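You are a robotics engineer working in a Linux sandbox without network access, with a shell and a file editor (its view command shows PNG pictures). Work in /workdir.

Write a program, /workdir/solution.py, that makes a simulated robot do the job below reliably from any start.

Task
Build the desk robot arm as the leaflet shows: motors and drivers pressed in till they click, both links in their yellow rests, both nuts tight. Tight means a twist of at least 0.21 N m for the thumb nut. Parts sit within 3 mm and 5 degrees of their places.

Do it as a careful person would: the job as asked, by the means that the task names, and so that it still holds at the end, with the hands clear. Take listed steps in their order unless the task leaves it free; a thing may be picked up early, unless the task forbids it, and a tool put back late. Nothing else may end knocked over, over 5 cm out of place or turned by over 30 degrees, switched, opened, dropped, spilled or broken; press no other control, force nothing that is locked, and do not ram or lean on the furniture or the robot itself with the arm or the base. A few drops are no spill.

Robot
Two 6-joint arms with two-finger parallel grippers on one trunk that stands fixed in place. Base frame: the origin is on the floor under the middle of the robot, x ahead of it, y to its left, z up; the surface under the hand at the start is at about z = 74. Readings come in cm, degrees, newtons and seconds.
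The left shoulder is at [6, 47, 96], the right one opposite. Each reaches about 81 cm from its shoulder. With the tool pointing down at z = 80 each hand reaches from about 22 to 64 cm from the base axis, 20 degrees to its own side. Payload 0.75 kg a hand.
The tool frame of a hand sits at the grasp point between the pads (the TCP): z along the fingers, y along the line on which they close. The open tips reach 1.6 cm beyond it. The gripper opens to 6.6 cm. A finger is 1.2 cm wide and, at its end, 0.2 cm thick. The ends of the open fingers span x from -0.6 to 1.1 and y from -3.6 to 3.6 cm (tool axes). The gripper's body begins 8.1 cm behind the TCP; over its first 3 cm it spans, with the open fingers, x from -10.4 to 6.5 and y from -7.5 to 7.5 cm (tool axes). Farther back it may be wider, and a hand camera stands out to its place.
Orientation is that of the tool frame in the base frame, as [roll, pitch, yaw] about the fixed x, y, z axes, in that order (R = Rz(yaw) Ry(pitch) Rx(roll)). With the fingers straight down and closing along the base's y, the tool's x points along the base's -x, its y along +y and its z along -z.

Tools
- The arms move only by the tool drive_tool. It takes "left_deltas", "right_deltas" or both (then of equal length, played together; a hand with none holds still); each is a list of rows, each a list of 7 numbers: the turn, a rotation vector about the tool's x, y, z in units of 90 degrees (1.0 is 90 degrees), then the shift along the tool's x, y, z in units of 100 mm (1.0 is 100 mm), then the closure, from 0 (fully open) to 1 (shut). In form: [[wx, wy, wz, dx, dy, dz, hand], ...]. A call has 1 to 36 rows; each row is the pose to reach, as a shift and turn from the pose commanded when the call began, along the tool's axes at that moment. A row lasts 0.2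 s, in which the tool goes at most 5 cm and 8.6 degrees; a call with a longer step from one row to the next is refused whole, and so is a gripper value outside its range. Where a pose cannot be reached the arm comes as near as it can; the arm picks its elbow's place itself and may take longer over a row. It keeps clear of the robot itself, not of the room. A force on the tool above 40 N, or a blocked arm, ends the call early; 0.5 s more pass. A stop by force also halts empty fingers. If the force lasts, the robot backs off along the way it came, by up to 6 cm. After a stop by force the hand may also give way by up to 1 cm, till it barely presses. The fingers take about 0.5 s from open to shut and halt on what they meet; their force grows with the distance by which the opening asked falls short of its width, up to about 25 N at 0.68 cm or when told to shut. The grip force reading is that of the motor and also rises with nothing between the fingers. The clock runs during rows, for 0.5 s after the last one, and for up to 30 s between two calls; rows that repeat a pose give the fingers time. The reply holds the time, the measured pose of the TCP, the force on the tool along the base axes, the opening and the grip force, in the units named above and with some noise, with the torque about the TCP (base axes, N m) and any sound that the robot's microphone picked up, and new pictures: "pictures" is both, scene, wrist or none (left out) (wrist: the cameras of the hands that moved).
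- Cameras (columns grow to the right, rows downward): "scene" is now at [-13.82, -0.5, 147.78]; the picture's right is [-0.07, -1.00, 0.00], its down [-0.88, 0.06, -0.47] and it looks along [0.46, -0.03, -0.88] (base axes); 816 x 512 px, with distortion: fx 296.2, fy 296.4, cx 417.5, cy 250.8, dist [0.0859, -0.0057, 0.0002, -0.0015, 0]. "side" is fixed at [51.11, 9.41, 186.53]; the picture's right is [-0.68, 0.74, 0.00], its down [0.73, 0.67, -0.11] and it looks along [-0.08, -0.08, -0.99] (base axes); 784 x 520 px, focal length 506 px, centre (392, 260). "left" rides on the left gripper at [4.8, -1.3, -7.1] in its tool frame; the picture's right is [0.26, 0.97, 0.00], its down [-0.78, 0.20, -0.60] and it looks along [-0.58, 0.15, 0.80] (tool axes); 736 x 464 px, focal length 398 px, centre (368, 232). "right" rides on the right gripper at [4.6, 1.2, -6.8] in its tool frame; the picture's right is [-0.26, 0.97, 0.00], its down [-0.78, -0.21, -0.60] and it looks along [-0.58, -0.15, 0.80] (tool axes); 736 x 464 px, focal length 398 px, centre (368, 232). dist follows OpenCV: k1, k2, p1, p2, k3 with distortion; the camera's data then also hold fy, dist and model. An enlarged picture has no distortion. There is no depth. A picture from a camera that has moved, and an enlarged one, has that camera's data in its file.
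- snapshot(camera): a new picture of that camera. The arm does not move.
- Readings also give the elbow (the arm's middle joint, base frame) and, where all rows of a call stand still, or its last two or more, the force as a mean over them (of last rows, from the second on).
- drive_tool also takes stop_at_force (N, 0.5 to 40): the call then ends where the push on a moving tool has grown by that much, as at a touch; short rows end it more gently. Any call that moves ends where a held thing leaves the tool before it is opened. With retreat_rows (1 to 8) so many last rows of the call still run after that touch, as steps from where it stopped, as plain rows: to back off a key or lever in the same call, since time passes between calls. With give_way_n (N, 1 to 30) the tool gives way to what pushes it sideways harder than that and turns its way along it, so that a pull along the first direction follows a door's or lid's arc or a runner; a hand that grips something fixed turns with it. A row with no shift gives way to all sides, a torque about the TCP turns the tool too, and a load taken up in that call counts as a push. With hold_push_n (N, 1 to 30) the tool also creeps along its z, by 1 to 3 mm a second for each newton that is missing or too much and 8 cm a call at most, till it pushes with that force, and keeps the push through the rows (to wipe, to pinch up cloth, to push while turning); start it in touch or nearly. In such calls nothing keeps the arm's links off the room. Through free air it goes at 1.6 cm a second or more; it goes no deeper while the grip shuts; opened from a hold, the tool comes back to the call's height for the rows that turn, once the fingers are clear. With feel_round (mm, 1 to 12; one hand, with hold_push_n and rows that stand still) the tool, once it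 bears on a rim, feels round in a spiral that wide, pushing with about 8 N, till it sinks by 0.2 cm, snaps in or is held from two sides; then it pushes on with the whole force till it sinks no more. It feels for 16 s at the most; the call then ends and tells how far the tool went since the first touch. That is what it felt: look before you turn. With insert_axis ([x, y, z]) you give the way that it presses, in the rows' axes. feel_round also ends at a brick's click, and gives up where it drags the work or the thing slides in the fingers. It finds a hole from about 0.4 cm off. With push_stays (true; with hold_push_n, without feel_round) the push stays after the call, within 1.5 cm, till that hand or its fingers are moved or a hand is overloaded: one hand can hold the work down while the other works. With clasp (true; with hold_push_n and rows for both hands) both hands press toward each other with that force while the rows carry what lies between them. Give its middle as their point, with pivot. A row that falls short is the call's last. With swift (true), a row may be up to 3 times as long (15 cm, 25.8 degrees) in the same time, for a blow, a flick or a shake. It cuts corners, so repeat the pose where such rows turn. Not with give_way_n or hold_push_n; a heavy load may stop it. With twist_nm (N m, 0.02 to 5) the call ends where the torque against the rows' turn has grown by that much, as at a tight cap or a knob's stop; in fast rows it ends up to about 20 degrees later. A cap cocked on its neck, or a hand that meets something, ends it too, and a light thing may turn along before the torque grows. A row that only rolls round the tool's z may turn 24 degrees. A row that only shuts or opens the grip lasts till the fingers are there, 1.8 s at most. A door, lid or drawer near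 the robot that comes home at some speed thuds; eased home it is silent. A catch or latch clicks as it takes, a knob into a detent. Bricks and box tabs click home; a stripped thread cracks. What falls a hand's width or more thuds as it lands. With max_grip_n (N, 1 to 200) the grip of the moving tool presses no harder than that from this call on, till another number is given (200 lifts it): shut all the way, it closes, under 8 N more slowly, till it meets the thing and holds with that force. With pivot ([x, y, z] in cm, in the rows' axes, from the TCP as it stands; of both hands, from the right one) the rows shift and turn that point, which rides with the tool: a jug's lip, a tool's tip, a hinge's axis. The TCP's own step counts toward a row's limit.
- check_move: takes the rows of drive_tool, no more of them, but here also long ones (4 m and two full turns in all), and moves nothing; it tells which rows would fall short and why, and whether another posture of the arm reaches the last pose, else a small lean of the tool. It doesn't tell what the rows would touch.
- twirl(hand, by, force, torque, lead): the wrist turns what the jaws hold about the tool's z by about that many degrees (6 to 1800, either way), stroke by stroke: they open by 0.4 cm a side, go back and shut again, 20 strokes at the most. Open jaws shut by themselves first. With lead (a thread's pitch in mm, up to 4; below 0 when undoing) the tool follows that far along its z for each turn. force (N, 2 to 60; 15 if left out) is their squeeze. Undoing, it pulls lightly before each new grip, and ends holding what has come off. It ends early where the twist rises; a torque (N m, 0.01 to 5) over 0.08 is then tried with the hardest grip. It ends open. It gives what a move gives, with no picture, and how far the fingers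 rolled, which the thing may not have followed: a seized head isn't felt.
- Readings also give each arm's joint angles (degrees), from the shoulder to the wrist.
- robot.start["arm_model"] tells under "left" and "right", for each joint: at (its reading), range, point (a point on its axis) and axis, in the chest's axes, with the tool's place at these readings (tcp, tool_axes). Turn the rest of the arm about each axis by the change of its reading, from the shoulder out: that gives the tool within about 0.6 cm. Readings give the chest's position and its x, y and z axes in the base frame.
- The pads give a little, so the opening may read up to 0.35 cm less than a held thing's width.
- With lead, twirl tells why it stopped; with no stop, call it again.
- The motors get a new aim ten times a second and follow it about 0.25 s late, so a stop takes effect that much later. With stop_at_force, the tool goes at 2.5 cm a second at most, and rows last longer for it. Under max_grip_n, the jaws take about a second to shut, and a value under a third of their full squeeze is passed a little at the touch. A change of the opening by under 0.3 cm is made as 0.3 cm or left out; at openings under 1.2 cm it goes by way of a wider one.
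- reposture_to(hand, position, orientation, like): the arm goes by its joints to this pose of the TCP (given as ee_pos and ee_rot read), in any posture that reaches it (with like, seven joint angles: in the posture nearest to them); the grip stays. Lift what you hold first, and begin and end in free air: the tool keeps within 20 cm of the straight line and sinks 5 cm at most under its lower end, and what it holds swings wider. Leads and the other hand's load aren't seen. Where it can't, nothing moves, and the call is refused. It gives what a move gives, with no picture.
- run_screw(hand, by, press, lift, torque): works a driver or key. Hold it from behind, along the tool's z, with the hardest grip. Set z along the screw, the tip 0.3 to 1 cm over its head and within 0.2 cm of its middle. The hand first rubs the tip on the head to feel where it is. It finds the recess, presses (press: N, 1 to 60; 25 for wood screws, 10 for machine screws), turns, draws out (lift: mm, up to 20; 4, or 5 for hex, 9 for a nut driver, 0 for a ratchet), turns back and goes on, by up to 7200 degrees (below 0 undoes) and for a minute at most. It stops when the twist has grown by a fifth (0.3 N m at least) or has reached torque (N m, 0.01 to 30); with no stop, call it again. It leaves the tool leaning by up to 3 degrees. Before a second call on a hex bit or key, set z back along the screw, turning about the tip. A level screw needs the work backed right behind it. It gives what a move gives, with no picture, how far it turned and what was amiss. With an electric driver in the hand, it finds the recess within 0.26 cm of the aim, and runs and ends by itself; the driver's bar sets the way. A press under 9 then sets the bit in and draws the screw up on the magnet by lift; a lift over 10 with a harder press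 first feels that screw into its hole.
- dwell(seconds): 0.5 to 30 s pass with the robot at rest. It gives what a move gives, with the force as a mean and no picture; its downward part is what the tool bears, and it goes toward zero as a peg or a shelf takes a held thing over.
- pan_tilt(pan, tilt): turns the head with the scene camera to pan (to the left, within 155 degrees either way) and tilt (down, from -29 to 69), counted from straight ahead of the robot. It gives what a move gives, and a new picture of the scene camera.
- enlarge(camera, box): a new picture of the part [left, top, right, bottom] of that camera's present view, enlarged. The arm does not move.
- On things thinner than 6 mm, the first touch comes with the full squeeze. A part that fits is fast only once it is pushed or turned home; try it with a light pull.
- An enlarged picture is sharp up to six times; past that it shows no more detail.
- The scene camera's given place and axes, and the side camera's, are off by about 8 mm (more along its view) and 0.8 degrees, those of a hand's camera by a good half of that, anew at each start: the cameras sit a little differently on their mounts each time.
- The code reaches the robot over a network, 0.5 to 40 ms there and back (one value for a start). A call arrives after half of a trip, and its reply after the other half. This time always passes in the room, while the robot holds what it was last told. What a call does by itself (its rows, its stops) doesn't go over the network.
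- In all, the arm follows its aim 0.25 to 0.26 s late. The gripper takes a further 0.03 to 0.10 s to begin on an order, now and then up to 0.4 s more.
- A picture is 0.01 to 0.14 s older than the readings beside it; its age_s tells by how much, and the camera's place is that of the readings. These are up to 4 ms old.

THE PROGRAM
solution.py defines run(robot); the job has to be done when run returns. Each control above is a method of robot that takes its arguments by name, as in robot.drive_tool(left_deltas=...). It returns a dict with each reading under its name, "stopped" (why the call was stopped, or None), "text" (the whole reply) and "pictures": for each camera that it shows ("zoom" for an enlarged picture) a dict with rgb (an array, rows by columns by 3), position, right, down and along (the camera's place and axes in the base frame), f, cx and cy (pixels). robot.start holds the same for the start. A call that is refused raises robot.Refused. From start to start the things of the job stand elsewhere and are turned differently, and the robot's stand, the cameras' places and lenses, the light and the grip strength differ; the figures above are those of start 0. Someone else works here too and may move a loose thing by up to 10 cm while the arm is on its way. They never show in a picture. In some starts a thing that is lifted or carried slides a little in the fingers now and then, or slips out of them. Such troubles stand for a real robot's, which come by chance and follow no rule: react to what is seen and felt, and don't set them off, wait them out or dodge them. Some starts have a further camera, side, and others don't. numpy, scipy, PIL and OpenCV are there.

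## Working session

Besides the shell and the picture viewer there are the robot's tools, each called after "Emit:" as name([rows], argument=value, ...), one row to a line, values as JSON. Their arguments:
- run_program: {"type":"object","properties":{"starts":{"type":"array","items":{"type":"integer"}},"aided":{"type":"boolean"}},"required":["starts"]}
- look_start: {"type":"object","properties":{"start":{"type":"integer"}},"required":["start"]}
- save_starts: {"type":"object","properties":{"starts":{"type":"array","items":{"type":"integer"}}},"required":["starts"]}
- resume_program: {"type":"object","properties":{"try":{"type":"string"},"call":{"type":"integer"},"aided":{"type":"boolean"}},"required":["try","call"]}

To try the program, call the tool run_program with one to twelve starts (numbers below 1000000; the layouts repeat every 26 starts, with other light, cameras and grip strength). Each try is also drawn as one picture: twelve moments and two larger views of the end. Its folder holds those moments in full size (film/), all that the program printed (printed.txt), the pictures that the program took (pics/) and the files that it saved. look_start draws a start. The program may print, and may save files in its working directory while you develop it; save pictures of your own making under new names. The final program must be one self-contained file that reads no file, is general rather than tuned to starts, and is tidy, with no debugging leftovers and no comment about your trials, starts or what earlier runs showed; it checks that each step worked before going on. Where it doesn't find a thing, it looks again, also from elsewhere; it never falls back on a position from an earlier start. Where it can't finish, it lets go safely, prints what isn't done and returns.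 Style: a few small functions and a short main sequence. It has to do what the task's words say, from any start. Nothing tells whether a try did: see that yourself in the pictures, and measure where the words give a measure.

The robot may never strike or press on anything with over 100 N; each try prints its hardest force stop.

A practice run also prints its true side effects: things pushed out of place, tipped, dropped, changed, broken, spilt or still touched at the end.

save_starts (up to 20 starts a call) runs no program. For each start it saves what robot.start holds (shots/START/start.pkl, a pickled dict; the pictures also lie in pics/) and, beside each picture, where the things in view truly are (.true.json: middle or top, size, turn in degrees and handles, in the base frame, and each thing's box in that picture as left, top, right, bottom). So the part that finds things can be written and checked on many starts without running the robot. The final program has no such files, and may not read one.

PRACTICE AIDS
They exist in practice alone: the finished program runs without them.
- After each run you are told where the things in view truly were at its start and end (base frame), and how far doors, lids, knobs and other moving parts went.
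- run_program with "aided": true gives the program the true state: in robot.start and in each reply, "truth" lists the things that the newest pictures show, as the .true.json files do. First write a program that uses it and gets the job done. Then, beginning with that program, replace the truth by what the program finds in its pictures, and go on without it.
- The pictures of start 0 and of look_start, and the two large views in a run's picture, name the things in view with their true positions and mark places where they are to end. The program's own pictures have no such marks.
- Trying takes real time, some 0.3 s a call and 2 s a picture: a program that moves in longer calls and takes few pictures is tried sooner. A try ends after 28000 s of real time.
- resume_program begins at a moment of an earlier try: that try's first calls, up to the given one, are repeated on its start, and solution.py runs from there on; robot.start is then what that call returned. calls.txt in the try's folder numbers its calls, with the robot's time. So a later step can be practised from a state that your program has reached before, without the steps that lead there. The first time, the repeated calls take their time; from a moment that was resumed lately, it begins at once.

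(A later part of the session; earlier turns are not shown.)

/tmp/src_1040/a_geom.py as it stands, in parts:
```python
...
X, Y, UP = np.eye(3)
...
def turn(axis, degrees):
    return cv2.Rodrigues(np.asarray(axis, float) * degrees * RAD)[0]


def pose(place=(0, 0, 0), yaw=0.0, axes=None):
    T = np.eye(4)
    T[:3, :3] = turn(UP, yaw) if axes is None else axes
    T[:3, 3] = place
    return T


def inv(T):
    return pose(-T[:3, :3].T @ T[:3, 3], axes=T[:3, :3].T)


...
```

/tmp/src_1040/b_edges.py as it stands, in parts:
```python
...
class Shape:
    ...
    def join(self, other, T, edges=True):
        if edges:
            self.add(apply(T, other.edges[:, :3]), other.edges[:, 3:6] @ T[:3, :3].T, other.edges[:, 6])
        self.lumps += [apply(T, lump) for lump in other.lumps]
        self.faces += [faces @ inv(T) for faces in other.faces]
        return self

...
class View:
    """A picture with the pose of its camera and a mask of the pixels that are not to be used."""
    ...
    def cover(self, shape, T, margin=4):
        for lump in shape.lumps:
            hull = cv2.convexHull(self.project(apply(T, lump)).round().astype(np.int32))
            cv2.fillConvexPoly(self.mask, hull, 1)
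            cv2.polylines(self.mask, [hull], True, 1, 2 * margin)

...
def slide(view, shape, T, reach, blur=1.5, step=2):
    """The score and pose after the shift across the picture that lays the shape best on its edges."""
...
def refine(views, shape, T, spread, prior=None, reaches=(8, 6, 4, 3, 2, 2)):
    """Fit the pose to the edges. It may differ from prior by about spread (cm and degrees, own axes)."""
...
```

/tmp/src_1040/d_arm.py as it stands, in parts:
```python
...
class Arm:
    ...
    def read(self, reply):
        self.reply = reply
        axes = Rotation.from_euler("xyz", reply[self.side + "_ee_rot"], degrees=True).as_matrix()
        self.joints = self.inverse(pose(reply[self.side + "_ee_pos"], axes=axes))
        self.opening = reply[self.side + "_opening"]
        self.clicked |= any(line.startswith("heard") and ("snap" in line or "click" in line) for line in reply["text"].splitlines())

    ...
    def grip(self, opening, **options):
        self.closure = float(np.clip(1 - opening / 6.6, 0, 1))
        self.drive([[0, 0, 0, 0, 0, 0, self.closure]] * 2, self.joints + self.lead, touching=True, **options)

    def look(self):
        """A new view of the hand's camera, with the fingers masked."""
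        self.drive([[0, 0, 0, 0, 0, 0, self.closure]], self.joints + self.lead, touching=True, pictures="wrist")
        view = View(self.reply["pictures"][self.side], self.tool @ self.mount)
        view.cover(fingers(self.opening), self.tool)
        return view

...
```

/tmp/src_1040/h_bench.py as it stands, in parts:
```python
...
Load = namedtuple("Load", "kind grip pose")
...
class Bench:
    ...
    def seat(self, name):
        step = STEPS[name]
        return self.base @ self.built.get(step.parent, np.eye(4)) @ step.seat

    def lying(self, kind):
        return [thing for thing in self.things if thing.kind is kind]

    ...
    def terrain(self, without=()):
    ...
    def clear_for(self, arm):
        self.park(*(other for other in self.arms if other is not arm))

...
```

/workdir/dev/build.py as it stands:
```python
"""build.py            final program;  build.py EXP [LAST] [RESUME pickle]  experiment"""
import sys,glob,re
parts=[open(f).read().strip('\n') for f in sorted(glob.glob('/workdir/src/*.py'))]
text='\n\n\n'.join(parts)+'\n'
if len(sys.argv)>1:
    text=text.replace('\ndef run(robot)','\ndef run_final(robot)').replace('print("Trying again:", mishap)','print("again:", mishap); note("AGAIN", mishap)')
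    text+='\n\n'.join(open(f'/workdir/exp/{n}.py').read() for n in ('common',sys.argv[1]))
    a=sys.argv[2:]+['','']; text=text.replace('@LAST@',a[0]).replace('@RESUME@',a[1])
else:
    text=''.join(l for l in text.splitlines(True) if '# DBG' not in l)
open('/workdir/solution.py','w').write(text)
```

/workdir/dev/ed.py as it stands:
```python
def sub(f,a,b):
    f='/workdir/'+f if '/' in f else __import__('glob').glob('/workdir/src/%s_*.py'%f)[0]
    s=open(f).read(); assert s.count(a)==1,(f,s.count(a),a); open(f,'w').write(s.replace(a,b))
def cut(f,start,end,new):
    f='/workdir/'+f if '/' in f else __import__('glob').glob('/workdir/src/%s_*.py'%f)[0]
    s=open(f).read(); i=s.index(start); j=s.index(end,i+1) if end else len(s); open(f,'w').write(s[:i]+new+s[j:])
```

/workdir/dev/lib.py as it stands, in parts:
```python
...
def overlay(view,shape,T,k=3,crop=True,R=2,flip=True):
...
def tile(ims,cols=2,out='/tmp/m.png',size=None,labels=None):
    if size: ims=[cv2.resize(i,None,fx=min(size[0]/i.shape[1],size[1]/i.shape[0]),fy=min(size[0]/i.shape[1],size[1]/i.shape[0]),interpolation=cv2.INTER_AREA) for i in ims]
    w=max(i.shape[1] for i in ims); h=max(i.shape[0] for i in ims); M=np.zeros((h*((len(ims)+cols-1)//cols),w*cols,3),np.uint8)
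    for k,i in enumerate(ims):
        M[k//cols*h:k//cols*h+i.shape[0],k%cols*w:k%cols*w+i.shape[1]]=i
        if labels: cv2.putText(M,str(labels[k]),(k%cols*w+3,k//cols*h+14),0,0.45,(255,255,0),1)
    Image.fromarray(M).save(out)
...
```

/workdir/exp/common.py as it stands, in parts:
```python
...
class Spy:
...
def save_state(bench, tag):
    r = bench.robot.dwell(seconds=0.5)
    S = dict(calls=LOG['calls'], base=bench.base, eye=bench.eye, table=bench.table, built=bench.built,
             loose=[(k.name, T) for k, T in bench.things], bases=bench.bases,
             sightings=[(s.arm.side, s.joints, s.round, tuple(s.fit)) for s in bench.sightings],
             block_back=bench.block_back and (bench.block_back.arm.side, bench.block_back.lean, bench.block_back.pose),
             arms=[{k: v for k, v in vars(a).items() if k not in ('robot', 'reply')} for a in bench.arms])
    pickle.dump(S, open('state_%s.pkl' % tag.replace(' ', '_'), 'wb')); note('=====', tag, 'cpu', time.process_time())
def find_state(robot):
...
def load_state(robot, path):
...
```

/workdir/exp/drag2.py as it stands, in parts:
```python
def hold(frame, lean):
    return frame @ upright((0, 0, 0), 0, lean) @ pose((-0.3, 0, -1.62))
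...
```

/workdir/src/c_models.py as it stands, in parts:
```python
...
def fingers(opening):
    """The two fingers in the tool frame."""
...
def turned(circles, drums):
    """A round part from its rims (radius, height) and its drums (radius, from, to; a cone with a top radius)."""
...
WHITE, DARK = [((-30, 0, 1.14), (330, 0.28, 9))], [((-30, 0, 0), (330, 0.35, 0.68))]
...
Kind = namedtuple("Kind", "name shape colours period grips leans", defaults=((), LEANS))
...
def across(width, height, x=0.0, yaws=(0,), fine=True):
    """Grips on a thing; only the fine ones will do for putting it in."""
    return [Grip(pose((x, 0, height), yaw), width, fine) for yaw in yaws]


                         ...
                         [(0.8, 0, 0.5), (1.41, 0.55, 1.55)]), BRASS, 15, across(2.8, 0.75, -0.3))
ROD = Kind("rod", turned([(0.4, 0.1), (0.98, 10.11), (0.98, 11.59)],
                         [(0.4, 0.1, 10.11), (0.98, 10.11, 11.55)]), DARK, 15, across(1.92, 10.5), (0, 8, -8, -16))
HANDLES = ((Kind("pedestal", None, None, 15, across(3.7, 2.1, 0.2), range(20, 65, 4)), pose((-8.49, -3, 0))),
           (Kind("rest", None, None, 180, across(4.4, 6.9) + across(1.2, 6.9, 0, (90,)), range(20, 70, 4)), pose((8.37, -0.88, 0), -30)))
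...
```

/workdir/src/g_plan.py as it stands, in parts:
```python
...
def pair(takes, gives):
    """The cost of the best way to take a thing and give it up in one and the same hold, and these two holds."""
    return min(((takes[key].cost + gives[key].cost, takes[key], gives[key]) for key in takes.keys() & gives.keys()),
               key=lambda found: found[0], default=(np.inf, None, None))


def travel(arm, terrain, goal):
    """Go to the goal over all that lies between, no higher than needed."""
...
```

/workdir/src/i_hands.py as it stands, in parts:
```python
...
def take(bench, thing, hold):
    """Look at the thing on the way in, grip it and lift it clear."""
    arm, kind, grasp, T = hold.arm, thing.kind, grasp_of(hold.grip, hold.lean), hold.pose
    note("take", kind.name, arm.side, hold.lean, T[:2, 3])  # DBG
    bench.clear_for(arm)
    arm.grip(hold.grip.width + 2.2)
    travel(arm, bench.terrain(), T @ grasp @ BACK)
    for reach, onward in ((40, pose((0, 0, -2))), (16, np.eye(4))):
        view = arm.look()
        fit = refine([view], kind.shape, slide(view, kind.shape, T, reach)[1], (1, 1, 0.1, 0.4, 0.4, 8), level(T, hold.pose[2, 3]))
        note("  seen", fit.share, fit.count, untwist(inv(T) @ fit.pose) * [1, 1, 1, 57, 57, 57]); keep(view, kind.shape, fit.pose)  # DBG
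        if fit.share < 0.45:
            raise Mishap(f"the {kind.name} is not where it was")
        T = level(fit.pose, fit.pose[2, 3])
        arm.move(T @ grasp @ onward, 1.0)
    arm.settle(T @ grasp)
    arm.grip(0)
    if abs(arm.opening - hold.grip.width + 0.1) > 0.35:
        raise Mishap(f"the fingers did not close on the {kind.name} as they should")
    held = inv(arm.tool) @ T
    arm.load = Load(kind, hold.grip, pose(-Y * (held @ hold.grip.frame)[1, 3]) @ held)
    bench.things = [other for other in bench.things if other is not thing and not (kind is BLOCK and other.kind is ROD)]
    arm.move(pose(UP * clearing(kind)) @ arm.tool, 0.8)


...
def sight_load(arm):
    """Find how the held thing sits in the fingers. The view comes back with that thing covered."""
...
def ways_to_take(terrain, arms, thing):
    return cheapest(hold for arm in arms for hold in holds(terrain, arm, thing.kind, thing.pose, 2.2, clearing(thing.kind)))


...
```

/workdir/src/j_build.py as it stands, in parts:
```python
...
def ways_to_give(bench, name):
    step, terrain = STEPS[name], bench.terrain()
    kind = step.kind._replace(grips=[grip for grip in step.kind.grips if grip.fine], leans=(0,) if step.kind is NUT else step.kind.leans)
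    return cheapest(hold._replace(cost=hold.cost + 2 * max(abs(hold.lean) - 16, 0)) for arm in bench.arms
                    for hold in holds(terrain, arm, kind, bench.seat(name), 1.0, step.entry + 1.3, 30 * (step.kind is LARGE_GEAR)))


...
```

```bash
cd /workdir; python3 dev/t_load.py "small gear" runs/027_start11 runs/027_start14 runs/027_start8 runs/027_start10 2>&1 | tail -50 | cut -c1-150
```

```text
start11 943 1.38 0.87 78 [ 0.15  0.05  0.02  0.22 -0.78 -0.37] | old 0.83 60 [ 0.01 0.03 -0. 0.05 -0.66 -0.73]
start11 959 1.38 0.92 76 [ 0.14  0.05  0.04  0.16 -1.12 -1.05] | old 0.95 59 [ 0.02 0.01 -0.03 0.18 -0.21 -0.41]
start11 1437 1.38 0.71 87 [-0.07 -0.02 -0.27 -0.36 -0.58  4.45] | old 0.63 68 [-0.08 0. -0.14 -0.1 0.46 4.18]
start11 1447 1.38 0.72 88 [-0.08 -0.03 -0.28 -0.42 -0.57  4.5 ] | old 0.74 69 [ 0.05 -0.01 -0.07 -0.03 -2.26 1.23]
start11 1451 1.38 0.73 88 [-0.09 -0.03 -0.25 -0.38 -0.51  4.41] | old 0.75 69 [ 0.07 -0.02 -0.12 0.05 -1.44 1.16]
start11 1462 1.38 0.66 85 [-0.18 -0.04 -0.2  -0.57 13.2   4.52] | old 0.67 64 [-0.06 -0.01 0.02 0.08 13.25 0.37]
start11 1466 1.38 0.64 84 [-0.18 -0.04 -0.19 -0.46 14.51  4.66] | old 0.73 63 [-0.06 -0.02 0.02 0.16 14.82 0.58]
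start11 1470 1.38 0.44 85 [-0.17 -0.04 -0.2  -0.4  14.58  1.14] | old 0.67 64 [-0.01 0. 0. 0.14 0.86 -0. ]
start11 1500 1.38 0.77 82 [-0.01 -0.02 -0.1  -0.06 -1.19 -0.12] | old 0.75 64 [ 0.01 -0.02 -0.02 0.05 -0.71 -0.09]
start11 1512 1.38 0.81 83 [-0.01 -0.02 -0.12 -0.05 -1.42 -0.12] | old 0.72 64 [ 0.02 -0.01 -0.06 0.09 -0.28 0. ]
start11 1516 1.38 0.76 82 [-0.   -0.03 -0.12 -0.02 -1.13 -0.22] | old 0.75 64 [ 0.02 -0.01 -0.04 0.05 0.09 -0.1 ]
start11 1527 1.38 0.77 82 [ 0.   -0.03 -0.14 -0.07 -1.08 -0.14] | old 0.70 64 [ 0.01 -0. -0.03 0.01 -0.06 0.03]
start11 1531 1.38 0.80 83 [-0.01 -0.02 -0.12 -0.   -0.99 -0.27] | old 0.78 64 [-0. -0. -0. 0.07 0.12 -0.08]
start11 1540 1.38 0.78 82 [-0.01 -0.03 -0.12 -0.14 -1.08 -0.2 ] | old 0.74 65 [ 0.02 -0.01 -0.04 -0.08 -0.29 0.07]
start11 1544 1.38 0.78 82 [-0.01 -0.02 -0.12 -0.1  -1.12 -0.25] | old 0.73 64 [ 0.01 -0. -0.01 -0.03 -0.11 0.01]
start11 1559 1.38 0.78 82 [-0.01 -0.03 -0.12 -0.11 -0.93 -0.08] | old 0.72 64 [ 0.02 -0.01 -0.04 -0.01 -0.22 0.21]
start11 1563 1.38 0.77 82 [-0.01 -0.02 -0.1  -0.25 -1.26 -0.1 ] | old 0.75 64 [ 0. -0. 0. -0.04 -0.48 0.23]
start11 1582 1.38 0.74 82 [-0.04 -0.03 -0.01 -0.41 -4.24 -0.31] | old 0.72 65 [-0. 0. 0.03 -0. -2.34 0.4 ]
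start14 668 1.38 0.86 77 [ 0.05  0.03 -0.28  0.17 -0.87  1.8 ] | old 0.85 61 [ 0.09 0.02 0.19 0.01 -3.83 0.9 ]
start14 687 1.38 0.90 78 [ 0.04  0.03 -0.27  0.17 -0.49  1.96] | old 0.89 61 [ 0.02 0.01 -0.07 0.1 3.41 0.65]
start14 691 1.38 0.88 77 [ 0.05  0.03 -0.27  0.17 -0.6   1.95] | old 0.87 60 [ 0.01 0.01 -0.06 0.08 3.51 0.72]
start14 708 1.38 0.80 79 [-0.05 -0.   -0.1   0.04 -1.99  1.9 ] | old 0.85 61 [-0.02 -0. 0.02 0.07 -1.34 0.26]
start14 712 1.38 0.82 78 [ 0.02  0.02 -0.25  0.12  2.01  2.45] | old 0.84 61 [ 0.01 0.01 -0.06 0.07 2.56 0.67]
start14 733 1.38 0.87 77 [ 0.03  0.03 -0.25 -0.09  1.04  2.92] | old 0.87 60 [-0.01 0.01 0.03 -0.06 -0.38 0.65]
start14 1345 1.38 0.86 78 [-0.04  0.03 -0.05 -0.22 -1.42 -0.25] | old 0.87 60 [-0.01 0.03 0.12 -0.11 -3.74 -0.28]
start14 1368 1.38 0.86 79 [-0.02  0.04 -0.06  0.09 -5.42 -2.04] | old 0.82 61 [ 0.03 0.01 -0.03 -0.01 -1.22 -1.74]
start14 1370 1.38 0.86 78 [-0.02  0.04 -0.06 -0.02 -4.85 -2.09] | old 0.87 61 [ 0.02 0.01 -0.03 -0.03 -0.19 -0.17]
start14 1374 1.38 0.87 78 [-0.02  0.03 -0.04 -0.01 -5.01 -2.14] | old 0.85 61 [ 0. 0. -0.01 -0.05 -0.02 -0.16]
start14 1393 1.38 0.89 79 [-0.05  0.04 -0.02  0.34 -5.79 -4.71] | old 0.90 63 [-0.02 0.01 0.03 0.23 -0.93 -2.72]
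_start8 124 1.38 0.75 77 [ 0.17 -0.09 -0.01  0.16 -1.77  0.78] | old 0.66 59 [ 0.11 -0.04 0.08 0.14 -0.21 1.13]
_start8 957 1.38 0.67 81 [ 0.02 -0.09 -0.01 -0.13  0.02  1.07] | old 0.59 61 [-0.02 -0.05 0.09 0.22 1.14 0.86]
_start8 979 1.38 0.79 81 [ 0.04 -0.1   0.   -0.21  0.74  3.3 ] | old 0.69 64 [ 0.06 -0.03 -0.03 -0.12 0.2 2.31]
_start8 981 1.38 0.78 81 [ 0.01 -0.09  0.02 -0.1   0.79  3.48] | old 0.73 64 [ 0.06 -0.01 -0.05 -0.01 -0.59 0.63]
_start8 985 1.38 0.78 82 [ 0.05 -0.1  -0.01 -0.29  0.76  3.38] | old 0.73 64 [ 0.04 -0.01 -0.04 -0. -0.44 0.65]
_start8 999 1.38 0.76 79 [ 0.09 -0.1   0.11 -0.23  0.35  3.55] | old 0.69 61 [ 0.09 -0.02 0.02 0.11 2.35 0.41]
start10 606 1.38 0.74 78 [ 0.06 -0.03 -0.04 -0.41 -0.91  0.54] | old 0.75 61 [ 0.09 -0.01 0.01 -0.08 -1.2 0.8 ]
start10 626 1.38 0.80 80 [ 0.08 -0.02 -0.04 -0.13 -1.65 -0.37] | old 0.75 61 [ 0.02 -0. 0.01 0.12 -0.82 -1. ]
start10 628 1.38 0.82 80 [ 0.08 -0.02 -0.05 -0.17 -1.79 -0.33] | old 0.77 61 [ 0.01 -0. -0.01 0.02 -0.09 -0.05]
start10 632 1.38 0.85 80 [ 0.08 -0.02 -0.04 -0.24 -1.77 -0.48] | old 0.80 60 [ 0.05 -0.01 -0.05 0.04 -1.12 -0.07]
start10 648 1.38 0.83 78 [ 0.09 -0.02 -0.02 -0.01 -4.08 -1.26] | old 0.84 61 [-0. 0. 0.03 0.09 -1.58 -0.95]
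start10 650 1.38 0.85 78 [ 0.09 -0.02 -0.02  0.01 -3.87 -1.13] | old 0.80 61 [-0.02 0. 0.02 0.04 0.47 -0.04]
start10 654 1.38 0.84 77 [ 0.1  -0.02 -0.03 -0.01 -4.03 -1.02] | old 0.85 59 [ 0.01 -0. -0.01 0.04 -0.04 0.09]
start10 679 1.38 0.53 75 [ 0.16 -0.02  0.01  0.05 -3.89  0.07] | old 0.58 57 [ 0.06 -0. 0.04 0.01 0.41 0.66]
```

View /tmp/m.png

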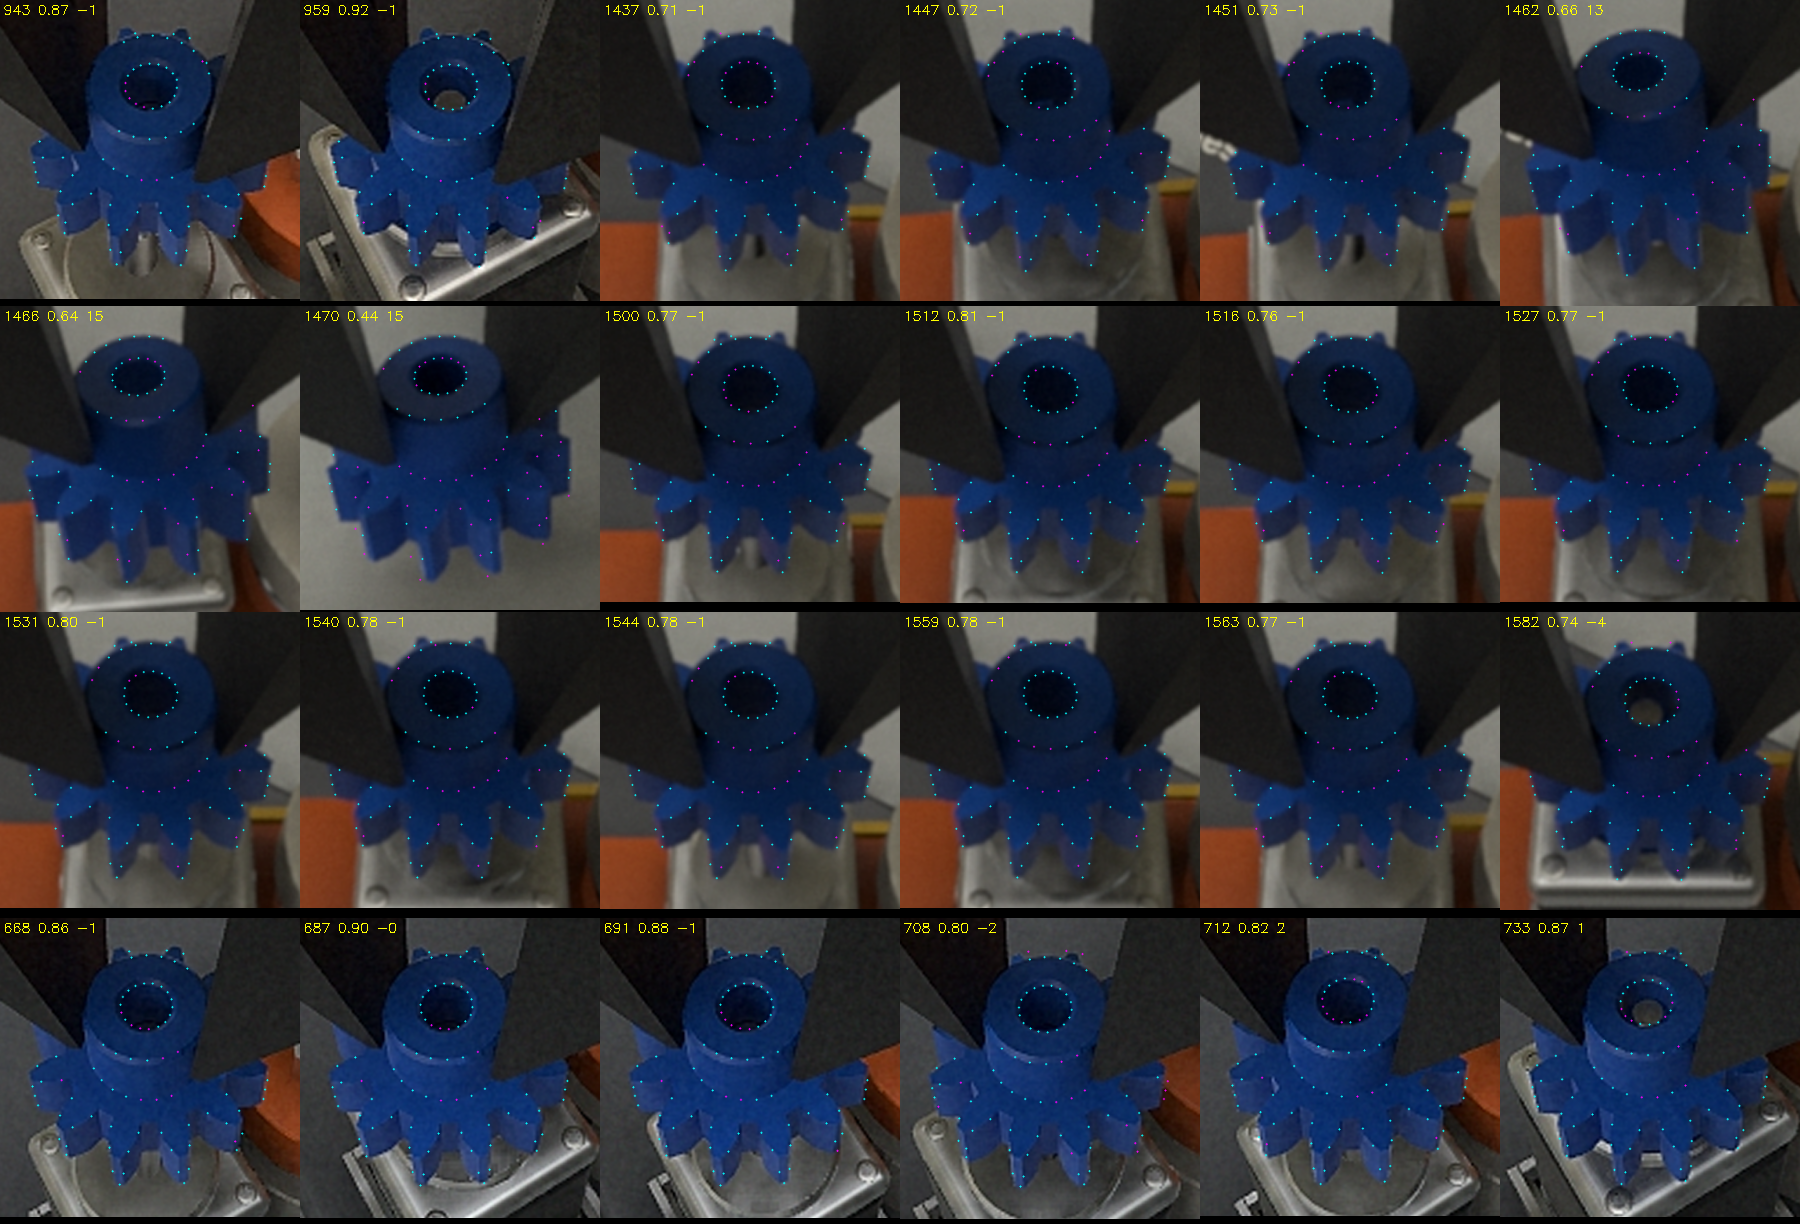

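```bash
cd /workdir; sed -n '/^1855 /,/^1871 /p' runs/027_start11/log.txt | cut -c1-150; python3 - <<'E'
from PIL import Image
import glob,json
a=Image.open('/workdir/runs/027_start11/v1859.jpg'); b=Image.open('/workdir/runs/027_start11/film/'+sorted(f.split('/')[-1] for f in glob.glob('/workdir/runs/027_start11/film/*'))[-1])
M=Image.new('RGB',(1104+b.size[0],696)); M.paste(a,(0,0)); M.paste(b,(1104,0)); M.save('/tmp/m.png')
for s in (0,1,2,3,11):
  for f in glob.glob('/workdir/shots/%d/pics/*scene.true.json'%s):
    print([t for t in json.load(open(f))['things'] if 'rod' in t['name'] or 'block' in t['name']])
E
```

```text
1855 1982 ===== rod cpu 113.43
1855 1982 take rod right 0 [ 45.14 -50.79]
1859 1988   seen 0.38 116 [-0.09 -0.58  0.07  0.36 -0.24  0.  ]
1859 1988 AGAIN the rod is not where it was
1867 1991 survey [36.92 -2.58] -91.24 []
1867 1991 take rod right 0 [ 44.91 -50.64]
1871 2001   seen 0.42 116 [ 0.14 -0.69  0.06  0.41 -0.28  0.  ]
[{'name': 'lift rod', 'centre': [59.9, -34.0, 80.2], 'size': [2.0, 2.0, 11.6], 'yaw': -90.0, 'tilt': 0, 'foot_top_z': [74.4, 86.0], 'box': [498, 121, 510, 147]}]
[{'name': 'lift rod', 'centre': [56.0, -37.9, 80.2], 'size': [2.0, 2.0, 11.6], 'yaw': -74.0, 'tilt': 0, 'foot_top_z': [74.4, 86.0], 'box': [487, 122, 498, 151]}]
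[{'name': 'lift rod', 'centre': [64.8, -27.0, 80.2], 'size': [2.0, 2.0, 11.6], 'yaw': -87.0, 'tilt': 0, 'foot_top_z': [74.4, 86.0], 'box': [554, 221, 564, 236]}]
[{'name': 'lift rod', 'centre': [48.3, -30.8, 80.2], 'size': [2.0, 2.0, 11.6], 'yaw': -116.0, 'tilt': 0, 'foot_top_z': [74.4, 86.0], 'box': [569, 268, 586, 292]}]
[{'name': 'lift rod', 'centre': [62.9, -38.0, 80.2], 'size': [2.0, 2.0, 11.6], 'yaw': -86.0, 'tilt': 0, 'foot_top_z': [74.4, 86.0], 'box': [570, 142, 586, 169]}]
```

View /tmp/m.png

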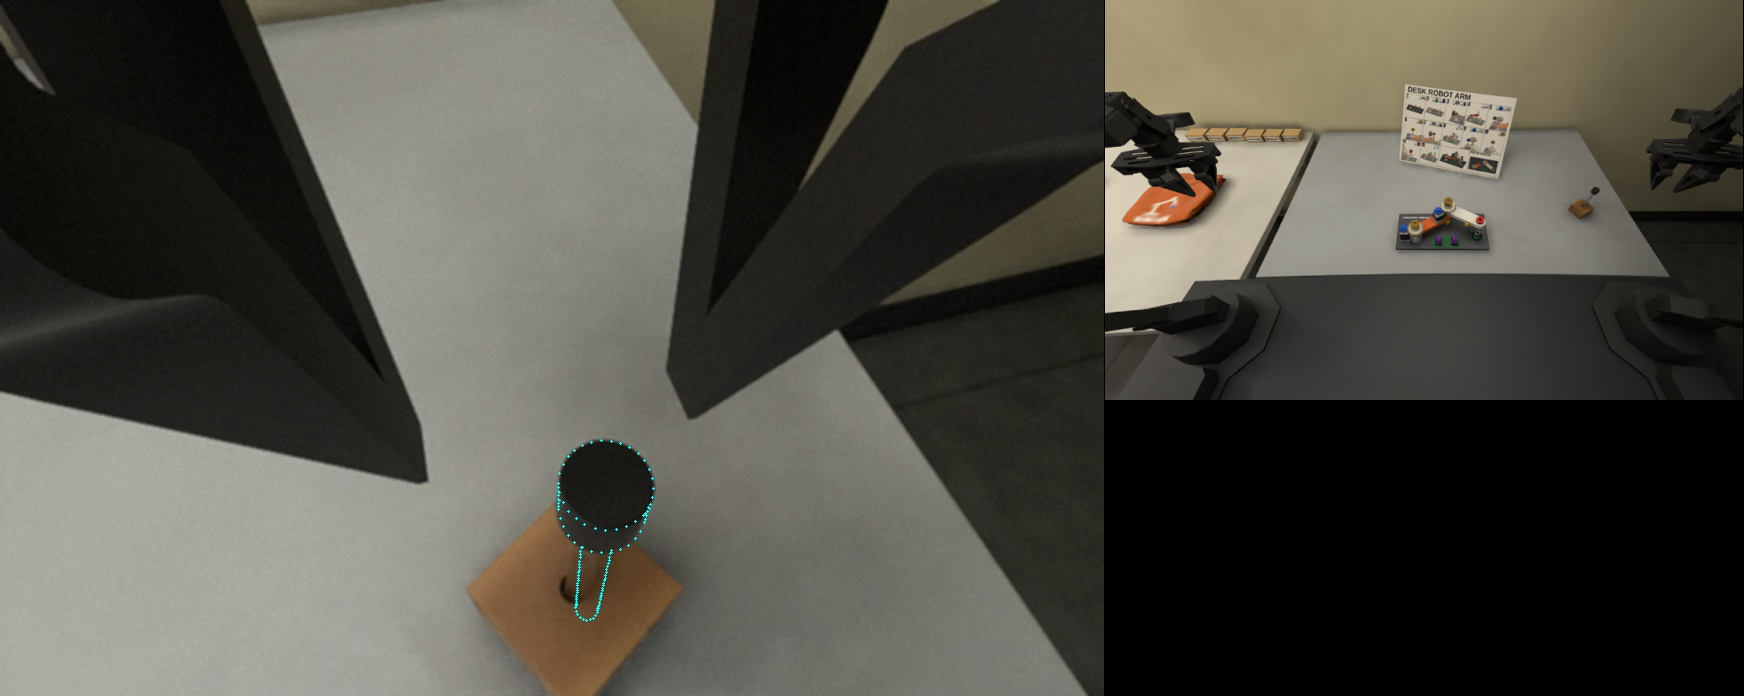

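```bash
cd /workdir; cat > /tmp/e3.py <<'E'
exec(open('/workdir/dev/ed.py').read())
cut('c','ROD = Kind(','HANDLES =','''KNOB = turned([(0.98, 10.11), (0.98, 11.59)], [(0.98, 10.11, 11.55)])
ROD = Kind("rod", turned([(0.4, 0.1)], [(0.4, 0.1, 10.11)]).join(KNOB, pose()), DARK, 15, across(1.92, 10.5), (0, 8, -8, 16, -16))
''')
sub('i','''        fit = refine([view], kind.shape, slide(view, kind.shape, T, reach)[1], (1,''','''        fit = refine([view], shape, slide(view, shape, T, reach)[1], (1,''')
sub('i','''    bench.clear_for(arm)
    arm.grip(hold.grip.width + 2.2)''','''    shape = KNOB if kind is ROD else kind.shape
    bench.clear_for(arm)
    arm.grip(hold.grip.width + 2.2)''')
E
python3 /tmp/e3.py; cat > exp/rod.py <<'E'
def run(robot):
    robot = Spy(robot)
    bench = load_state(robot, find_state(robot))
    thing = bench.lying(ROD)[0]
    cost, first, second = pair(ways_to_take(bench.terrain(), bench.arms, thing), ways_to_give(bench, 'rod'))
    arm = first.arm
    take(bench, thing, first)
    rec = []
    def shot():
        v = arm.look(); rec.append((arm.reply['pictures'][arm.side], arm.tool, arm.mount, arm.opening, arm.load.pose, bench.seat('rod')))
        pickle.dump(rec, open('rod.pkl', 'wb'))
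    shot()
    travel(arm, bench.terrain(), pose((-6, 10, -2)) @ arm.tool); shot()
    robot.enlarge(camera=arm.side, box=[250, 0, 490, 200])
    travel(arm, bench.terrain(), pose(UP * 9.7) @ second.pose @ inv(arm.load.pose)); shot()
    robot.enlarge(camera=arm.side, box=[250, 0, 490, 200])
    robot.enlarge(camera='scene', box=[380, 180, 520, 320])
    save_state(bench, 'x')
E
python3 dev/build.py rod x
```

```text
(no output)
```

Emit:
resume_program(try="027_start11", call=1855)

```text
start 11: the program crashed; ended at 2006 s after 22 calls; force stops 0; side effects: arm quill is still touched; picture: runs/030_start11/film.png
truly, at the start (base frame, cm): arm base middle [48.5, -7.0, 78.7], turned -90.0 degrees; upper arm link middle [60.5, 25.9, 78.0], turned 3.0 degrees; forearm link middle [47.9, -36.7, 75.0], turned -28.0 degrees; ball bearing middle [56.7, 11.7, 74.4], turned 163.0 degrees; large gear middle [43.6, 22.5, 74.9], turned 113.0 degrees; small gear middle [33.8, 36.5, 74.8], turned -52.0 degrees; ball bearing middle [36.2, -48.9, 74.4], turned 88.0 degrees; large gear middle [32.3, -41.2, 74.9], turned -85.0 degrees; small gear middle [47.2, -26.5, 74.8], turned -138.0 degrees; suction cup middle [36.7, -28.4, 75.2], turned -116.0 degrees; guide bush middle [27.7, -14.1, 75.2], turned -82.0 degrees; lift rod middle [62.9, -38.0, 80.2], turned -86.0 degrees; tall motor middle [34.9, 18.6, 77.1], turned 161.0 degrees; short motor middle [69.1, -40.7, 76.4], turned -69.0 degrees; thumb nut middle [52.0, 18.9, 74.8], turned -3.0 degrees; motor driver middle [26.6, 13.3, 75.2], turned 76.0 degrees
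truly, at the end (base frame, cm): arm base middle [37.1, -2.4, 78.7], turned -90.0 degrees; upper arm link middle [37.1, 0.9, 82.9], turned -60.0 degrees; forearm link middle [37.3, -9.0, 83.5], turned -120.0 degrees; ball bearing middle [40.1, -4.3, 82.0], turned 121.0 degrees; large gear middle [34.2, 6.1, 81.2], turned 113.0 degrees; small gear middle [34.2, 9.8, 81.2], turned -64.0 degrees; ball bearing middle [34.1, 6.1, 78.4], turned 97.0 degrees; large gear middle [40.1, -4.3, 84.7], turned -61.0 degrees; small gear middle [38.3, -1.1, 84.7], turned -136.0 degrees; suction cup middle [34.5, -13.8, 76.6], turned -91.0 degrees; guide bush middle [34.6, -13.7, 83.6], turned -92.0 degrees; lift rod middle [34.5, -13.6, 92.1], turned -13.0 degrees; tall motor middle [34.2, 9.8, 78.6], turned 90.0 degrees; short motor middle [38.3, -1.1, 82.8], turned 29.0 degrees; thumb nut middle [34.2, 6.1, 82.9], turned -147.0 degrees; motor driver middle [32.4, -6.4, 76.8], turned 89.0 degrees
resume (np.float64(3.3), -21, '/workdir/runs/027_start11/state_rod.pkl')
Traceback (most recent call last):
  File "solution.py", line 1606, in run
    save_state(bench, 'x')
    ~~~~~~~~~~^^^^^^^^^^^^
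  File "solution.py", line 1559, in save_state
    pickle.dump(S, open('state_%s.pkl' % tag.replace(' ', '_'), 'wb')); note('=====', tag, 'cpu', time.process_time())
    ~~~~~~~~~~~^^^^^^^^^^^^^^^^^^^^^^^^^^^^^^^^^^^^^^^^^^^^^^^^^^^^^^^
_pickle.PicklingError: Can't pickle <class '<run_path>.Load'>: import of module '<run_path>' failed
```

```bash
cd /workdir; cat runs/030_start11/log.txt; ls runs/030_start11/pics; python3 - <<'E'
from PIL import Image
import glob
fs=sorted(glob.glob('/workdir/runs/030_start11/pics/*.png'))
fs=[f for f in fs if '/000_' not in f][-6:]
M=Image.new('RGB',(1800,1100))
for i,f in enumerate(fs):
    im=Image.open(f)
    if f.endswith('right.png'): im=im.crop((230,0,510,260))
    if i<5: im=im.rotate(180)
    k=min(600/im.size[0],550/im.size[1]); im=im.resize((int(im.size[0]*k),int(im.size[1]*k)),Image.BICUBIC)
    M.paste(im,(i%3*600,i//3*550))
M.save('/tmp/m.png')
E
```

```text
1855 0 take rod right 0 [ 45.14 -50.79]
1858 1987   seen 0.67 57 [-0.16 -0.63  0.06  0.17 -0.14 -0.  ]
1860 1990   seen 0.64 56 [ 0.04 -0.01  0.    0.08 -0.07 -0.  ]
1929_right.json
1929_right.png
1931_right.json
1931_right.png
1938_right.json
1938_right.png
1941_right.json
1941_right.png
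1942_zoom.json
1942_zoom.png
1945_right.json
1945_right.png
1946_zoom.json
1946_zoom.png
1947_zoom.json
1947_zoom.png
```

View /tmp/m.png

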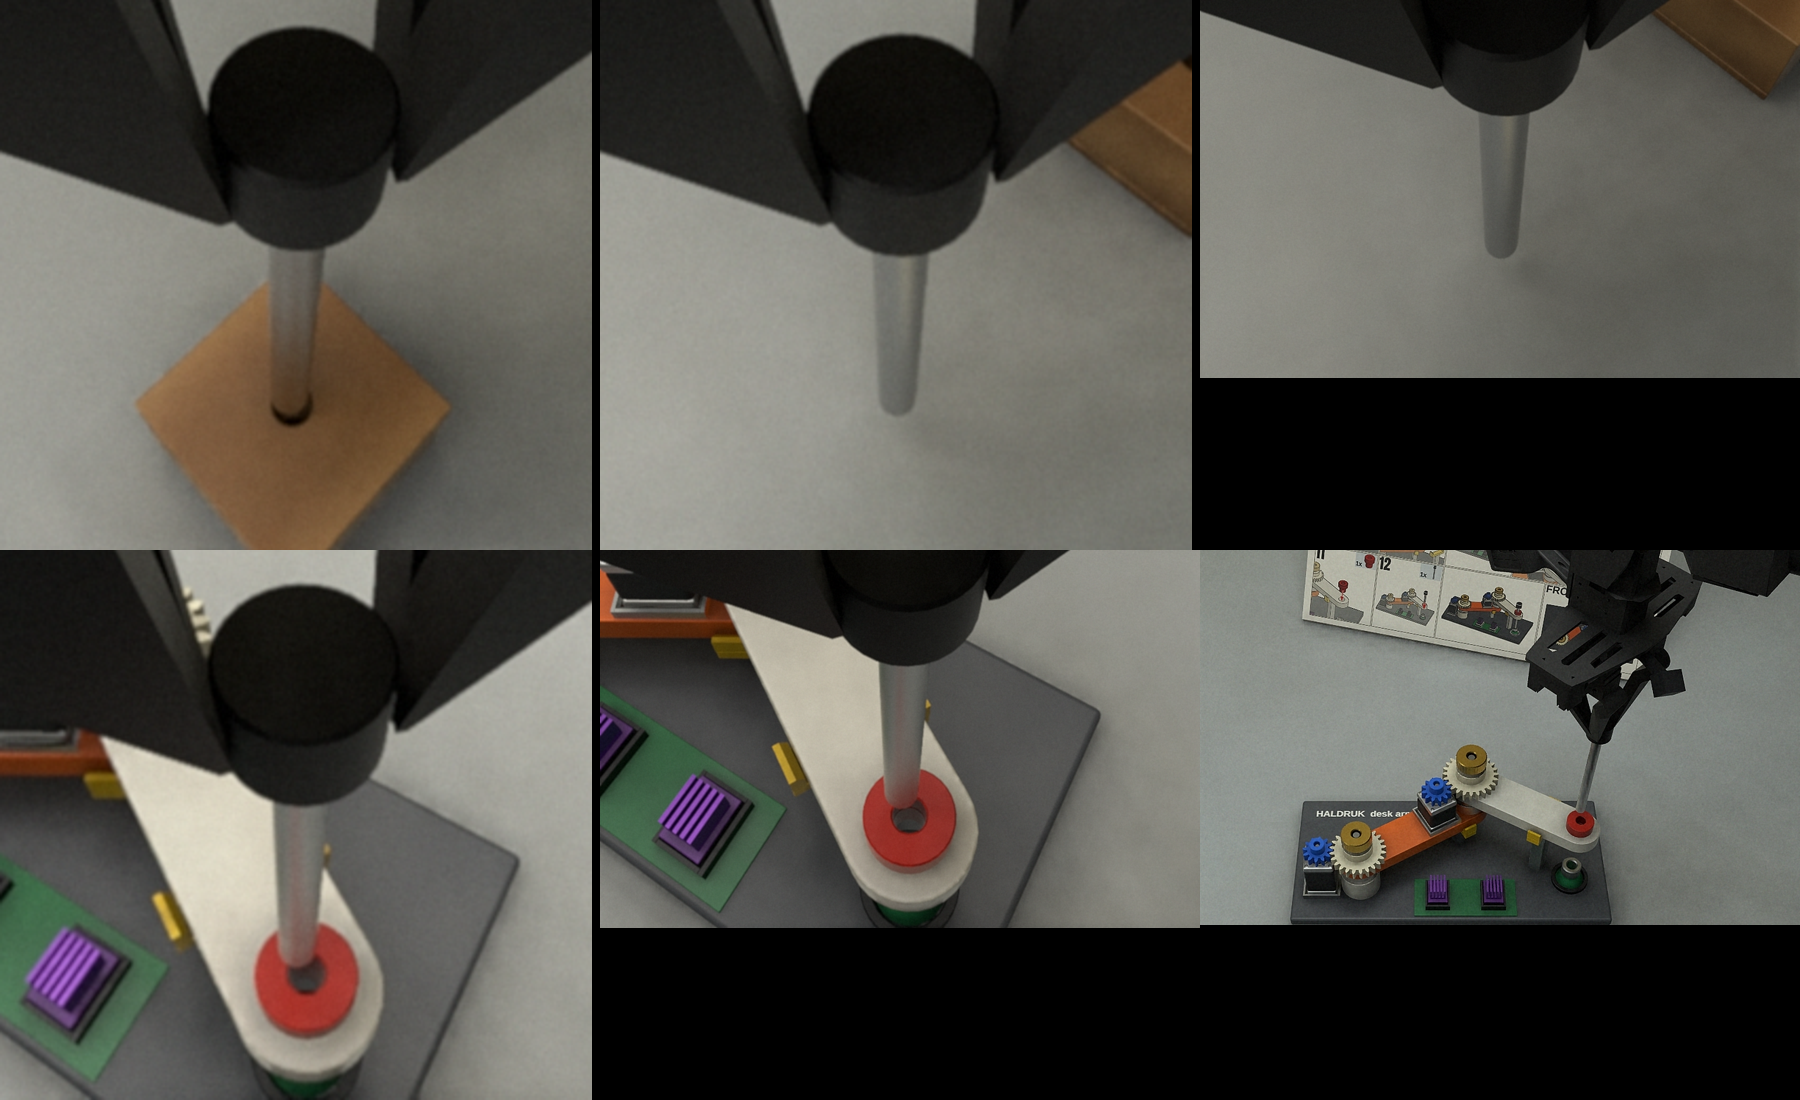

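```bash
cd /workdir; rm -f runs/030_start11/state_x.pkl; cat > /tmp/tr.py <<'E'
exec(open('/workdir/dev/lib.py').read())
rec=pickle.load(open('runs/030_start11/rod.pkl','rb'))
def note(*a): print(*a)
class Stub:
    def look(s):
        v=View(s.pic,s.tool@s.mount); v.cover(fingers(s.opening),s.tool); s.view=View(s.pic,s.tool@s.mount); s.view.mask=v.mask.copy(); return v
ims=[]
for pic,tool,mount,opening,held,seat in rec:
  for tx,ty in ((0,0),(2,3),(-3,-4),(4,0)):
    a=Stub(); a.pic,a.tool,a.mount,a.opening=pic,tool,mount,opening
    g=ROD.grips[0]
    a.load=Load(ROD,g,held@g.frame@pose(axes=turn(X,tx)@turn(Y,ty))@inv(g.frame)); sight_load(a)
    print('   tip',a.load.pose[:3,3],(tool@a.load.pose)[:3,3]-seat[:3,3])
    ims.append(overlay(a.view,ROD.shape,tool@a.load.pose,k=3,crop=14))
tile(ims,6,size=(300,500))
E
python3 /tmp/tr.py
```

```text
  load 0.7872340425531915 94 [-0.02 -0.01 -0.01  1.76 -0.09 -0.  ]
   tip [ 0.3   0.25 12.13] [ 10.58 -37.09   1.72]
  load 0.9052631578947369 95 [-0.04 -0.01  0.02 -0.5  -4.27  0.  ]
   tip [ 0.1  0.2 12.1] [ 10.79 -37.14   1.75]
  load 0.5647058823529412 85 [-0.11  0.01  0.23  1.23 -5.31  0.  ]
   tip [-1.28 -0.36 11.76] [ 12.17 -37.7    2.09]
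  load 0.9052631578947369 95 [-0.03 -0.01  0.02 -2.43 -1.24  0.  ]
   tip [ 0.1   0.21 12.11] [ 10.78 -37.14   1.74]
  load 0.9791666666666666 96 [-0.06 -0.01 -0.08  0.66 -1.18  0.  ]
   tip [ 0.14  0.04 12.2 ] [  4.9  -27.47  -0.21]
  load 0.9789473684210527 95 [-0.05 -0.02 -0.08 -1.3  -4.15  0.  ]
   tip [ 0.14  0.05 12.2 ] [  4.9  -27.47  -0.21]
  load 0.9791666666666666 96 [-0.06 -0.01 -0.07  3.59  2.76 -0.  ]
   tip [ 0.13  0.04 12.2 ] [  4.91 -27.48  -0.21]
  load 0.9789473684210527 95 [-0.06 -0.02 -0.08 -3.26 -1.15 -0.  ]
   tip [ 0.14  0.05 12.2 ] [  4.9  -27.46  -0.21]
  load 0.9052631578947369 95 [-0.06 -0.02 -0.09  0.76 -1.08  0.  ]
   tip [ 0.16  0.06 12.21] [0.05 0.27 9.77]
  load 0.9157894736842105 95 [-0.05 -0.02 -0.09 -1.19 -4.06 -0.  ]
   tip [ 0.16  0.06 12.21] [0.04 0.27 9.77]
  load 0.7978723404255319 94 [-0.09  0.   -0.01  2.9   0.49 -0.  ]
   tip [-0.25 -0.08 12.13] [0.44 0.46 9.86]
  load 0.53 100 [-0.02 -0.04 -0.18 -1.43  7.96  0.  ]
   tip [ 1.78  0.37 12.2 ] [-1.33 -0.65  9.78]
```

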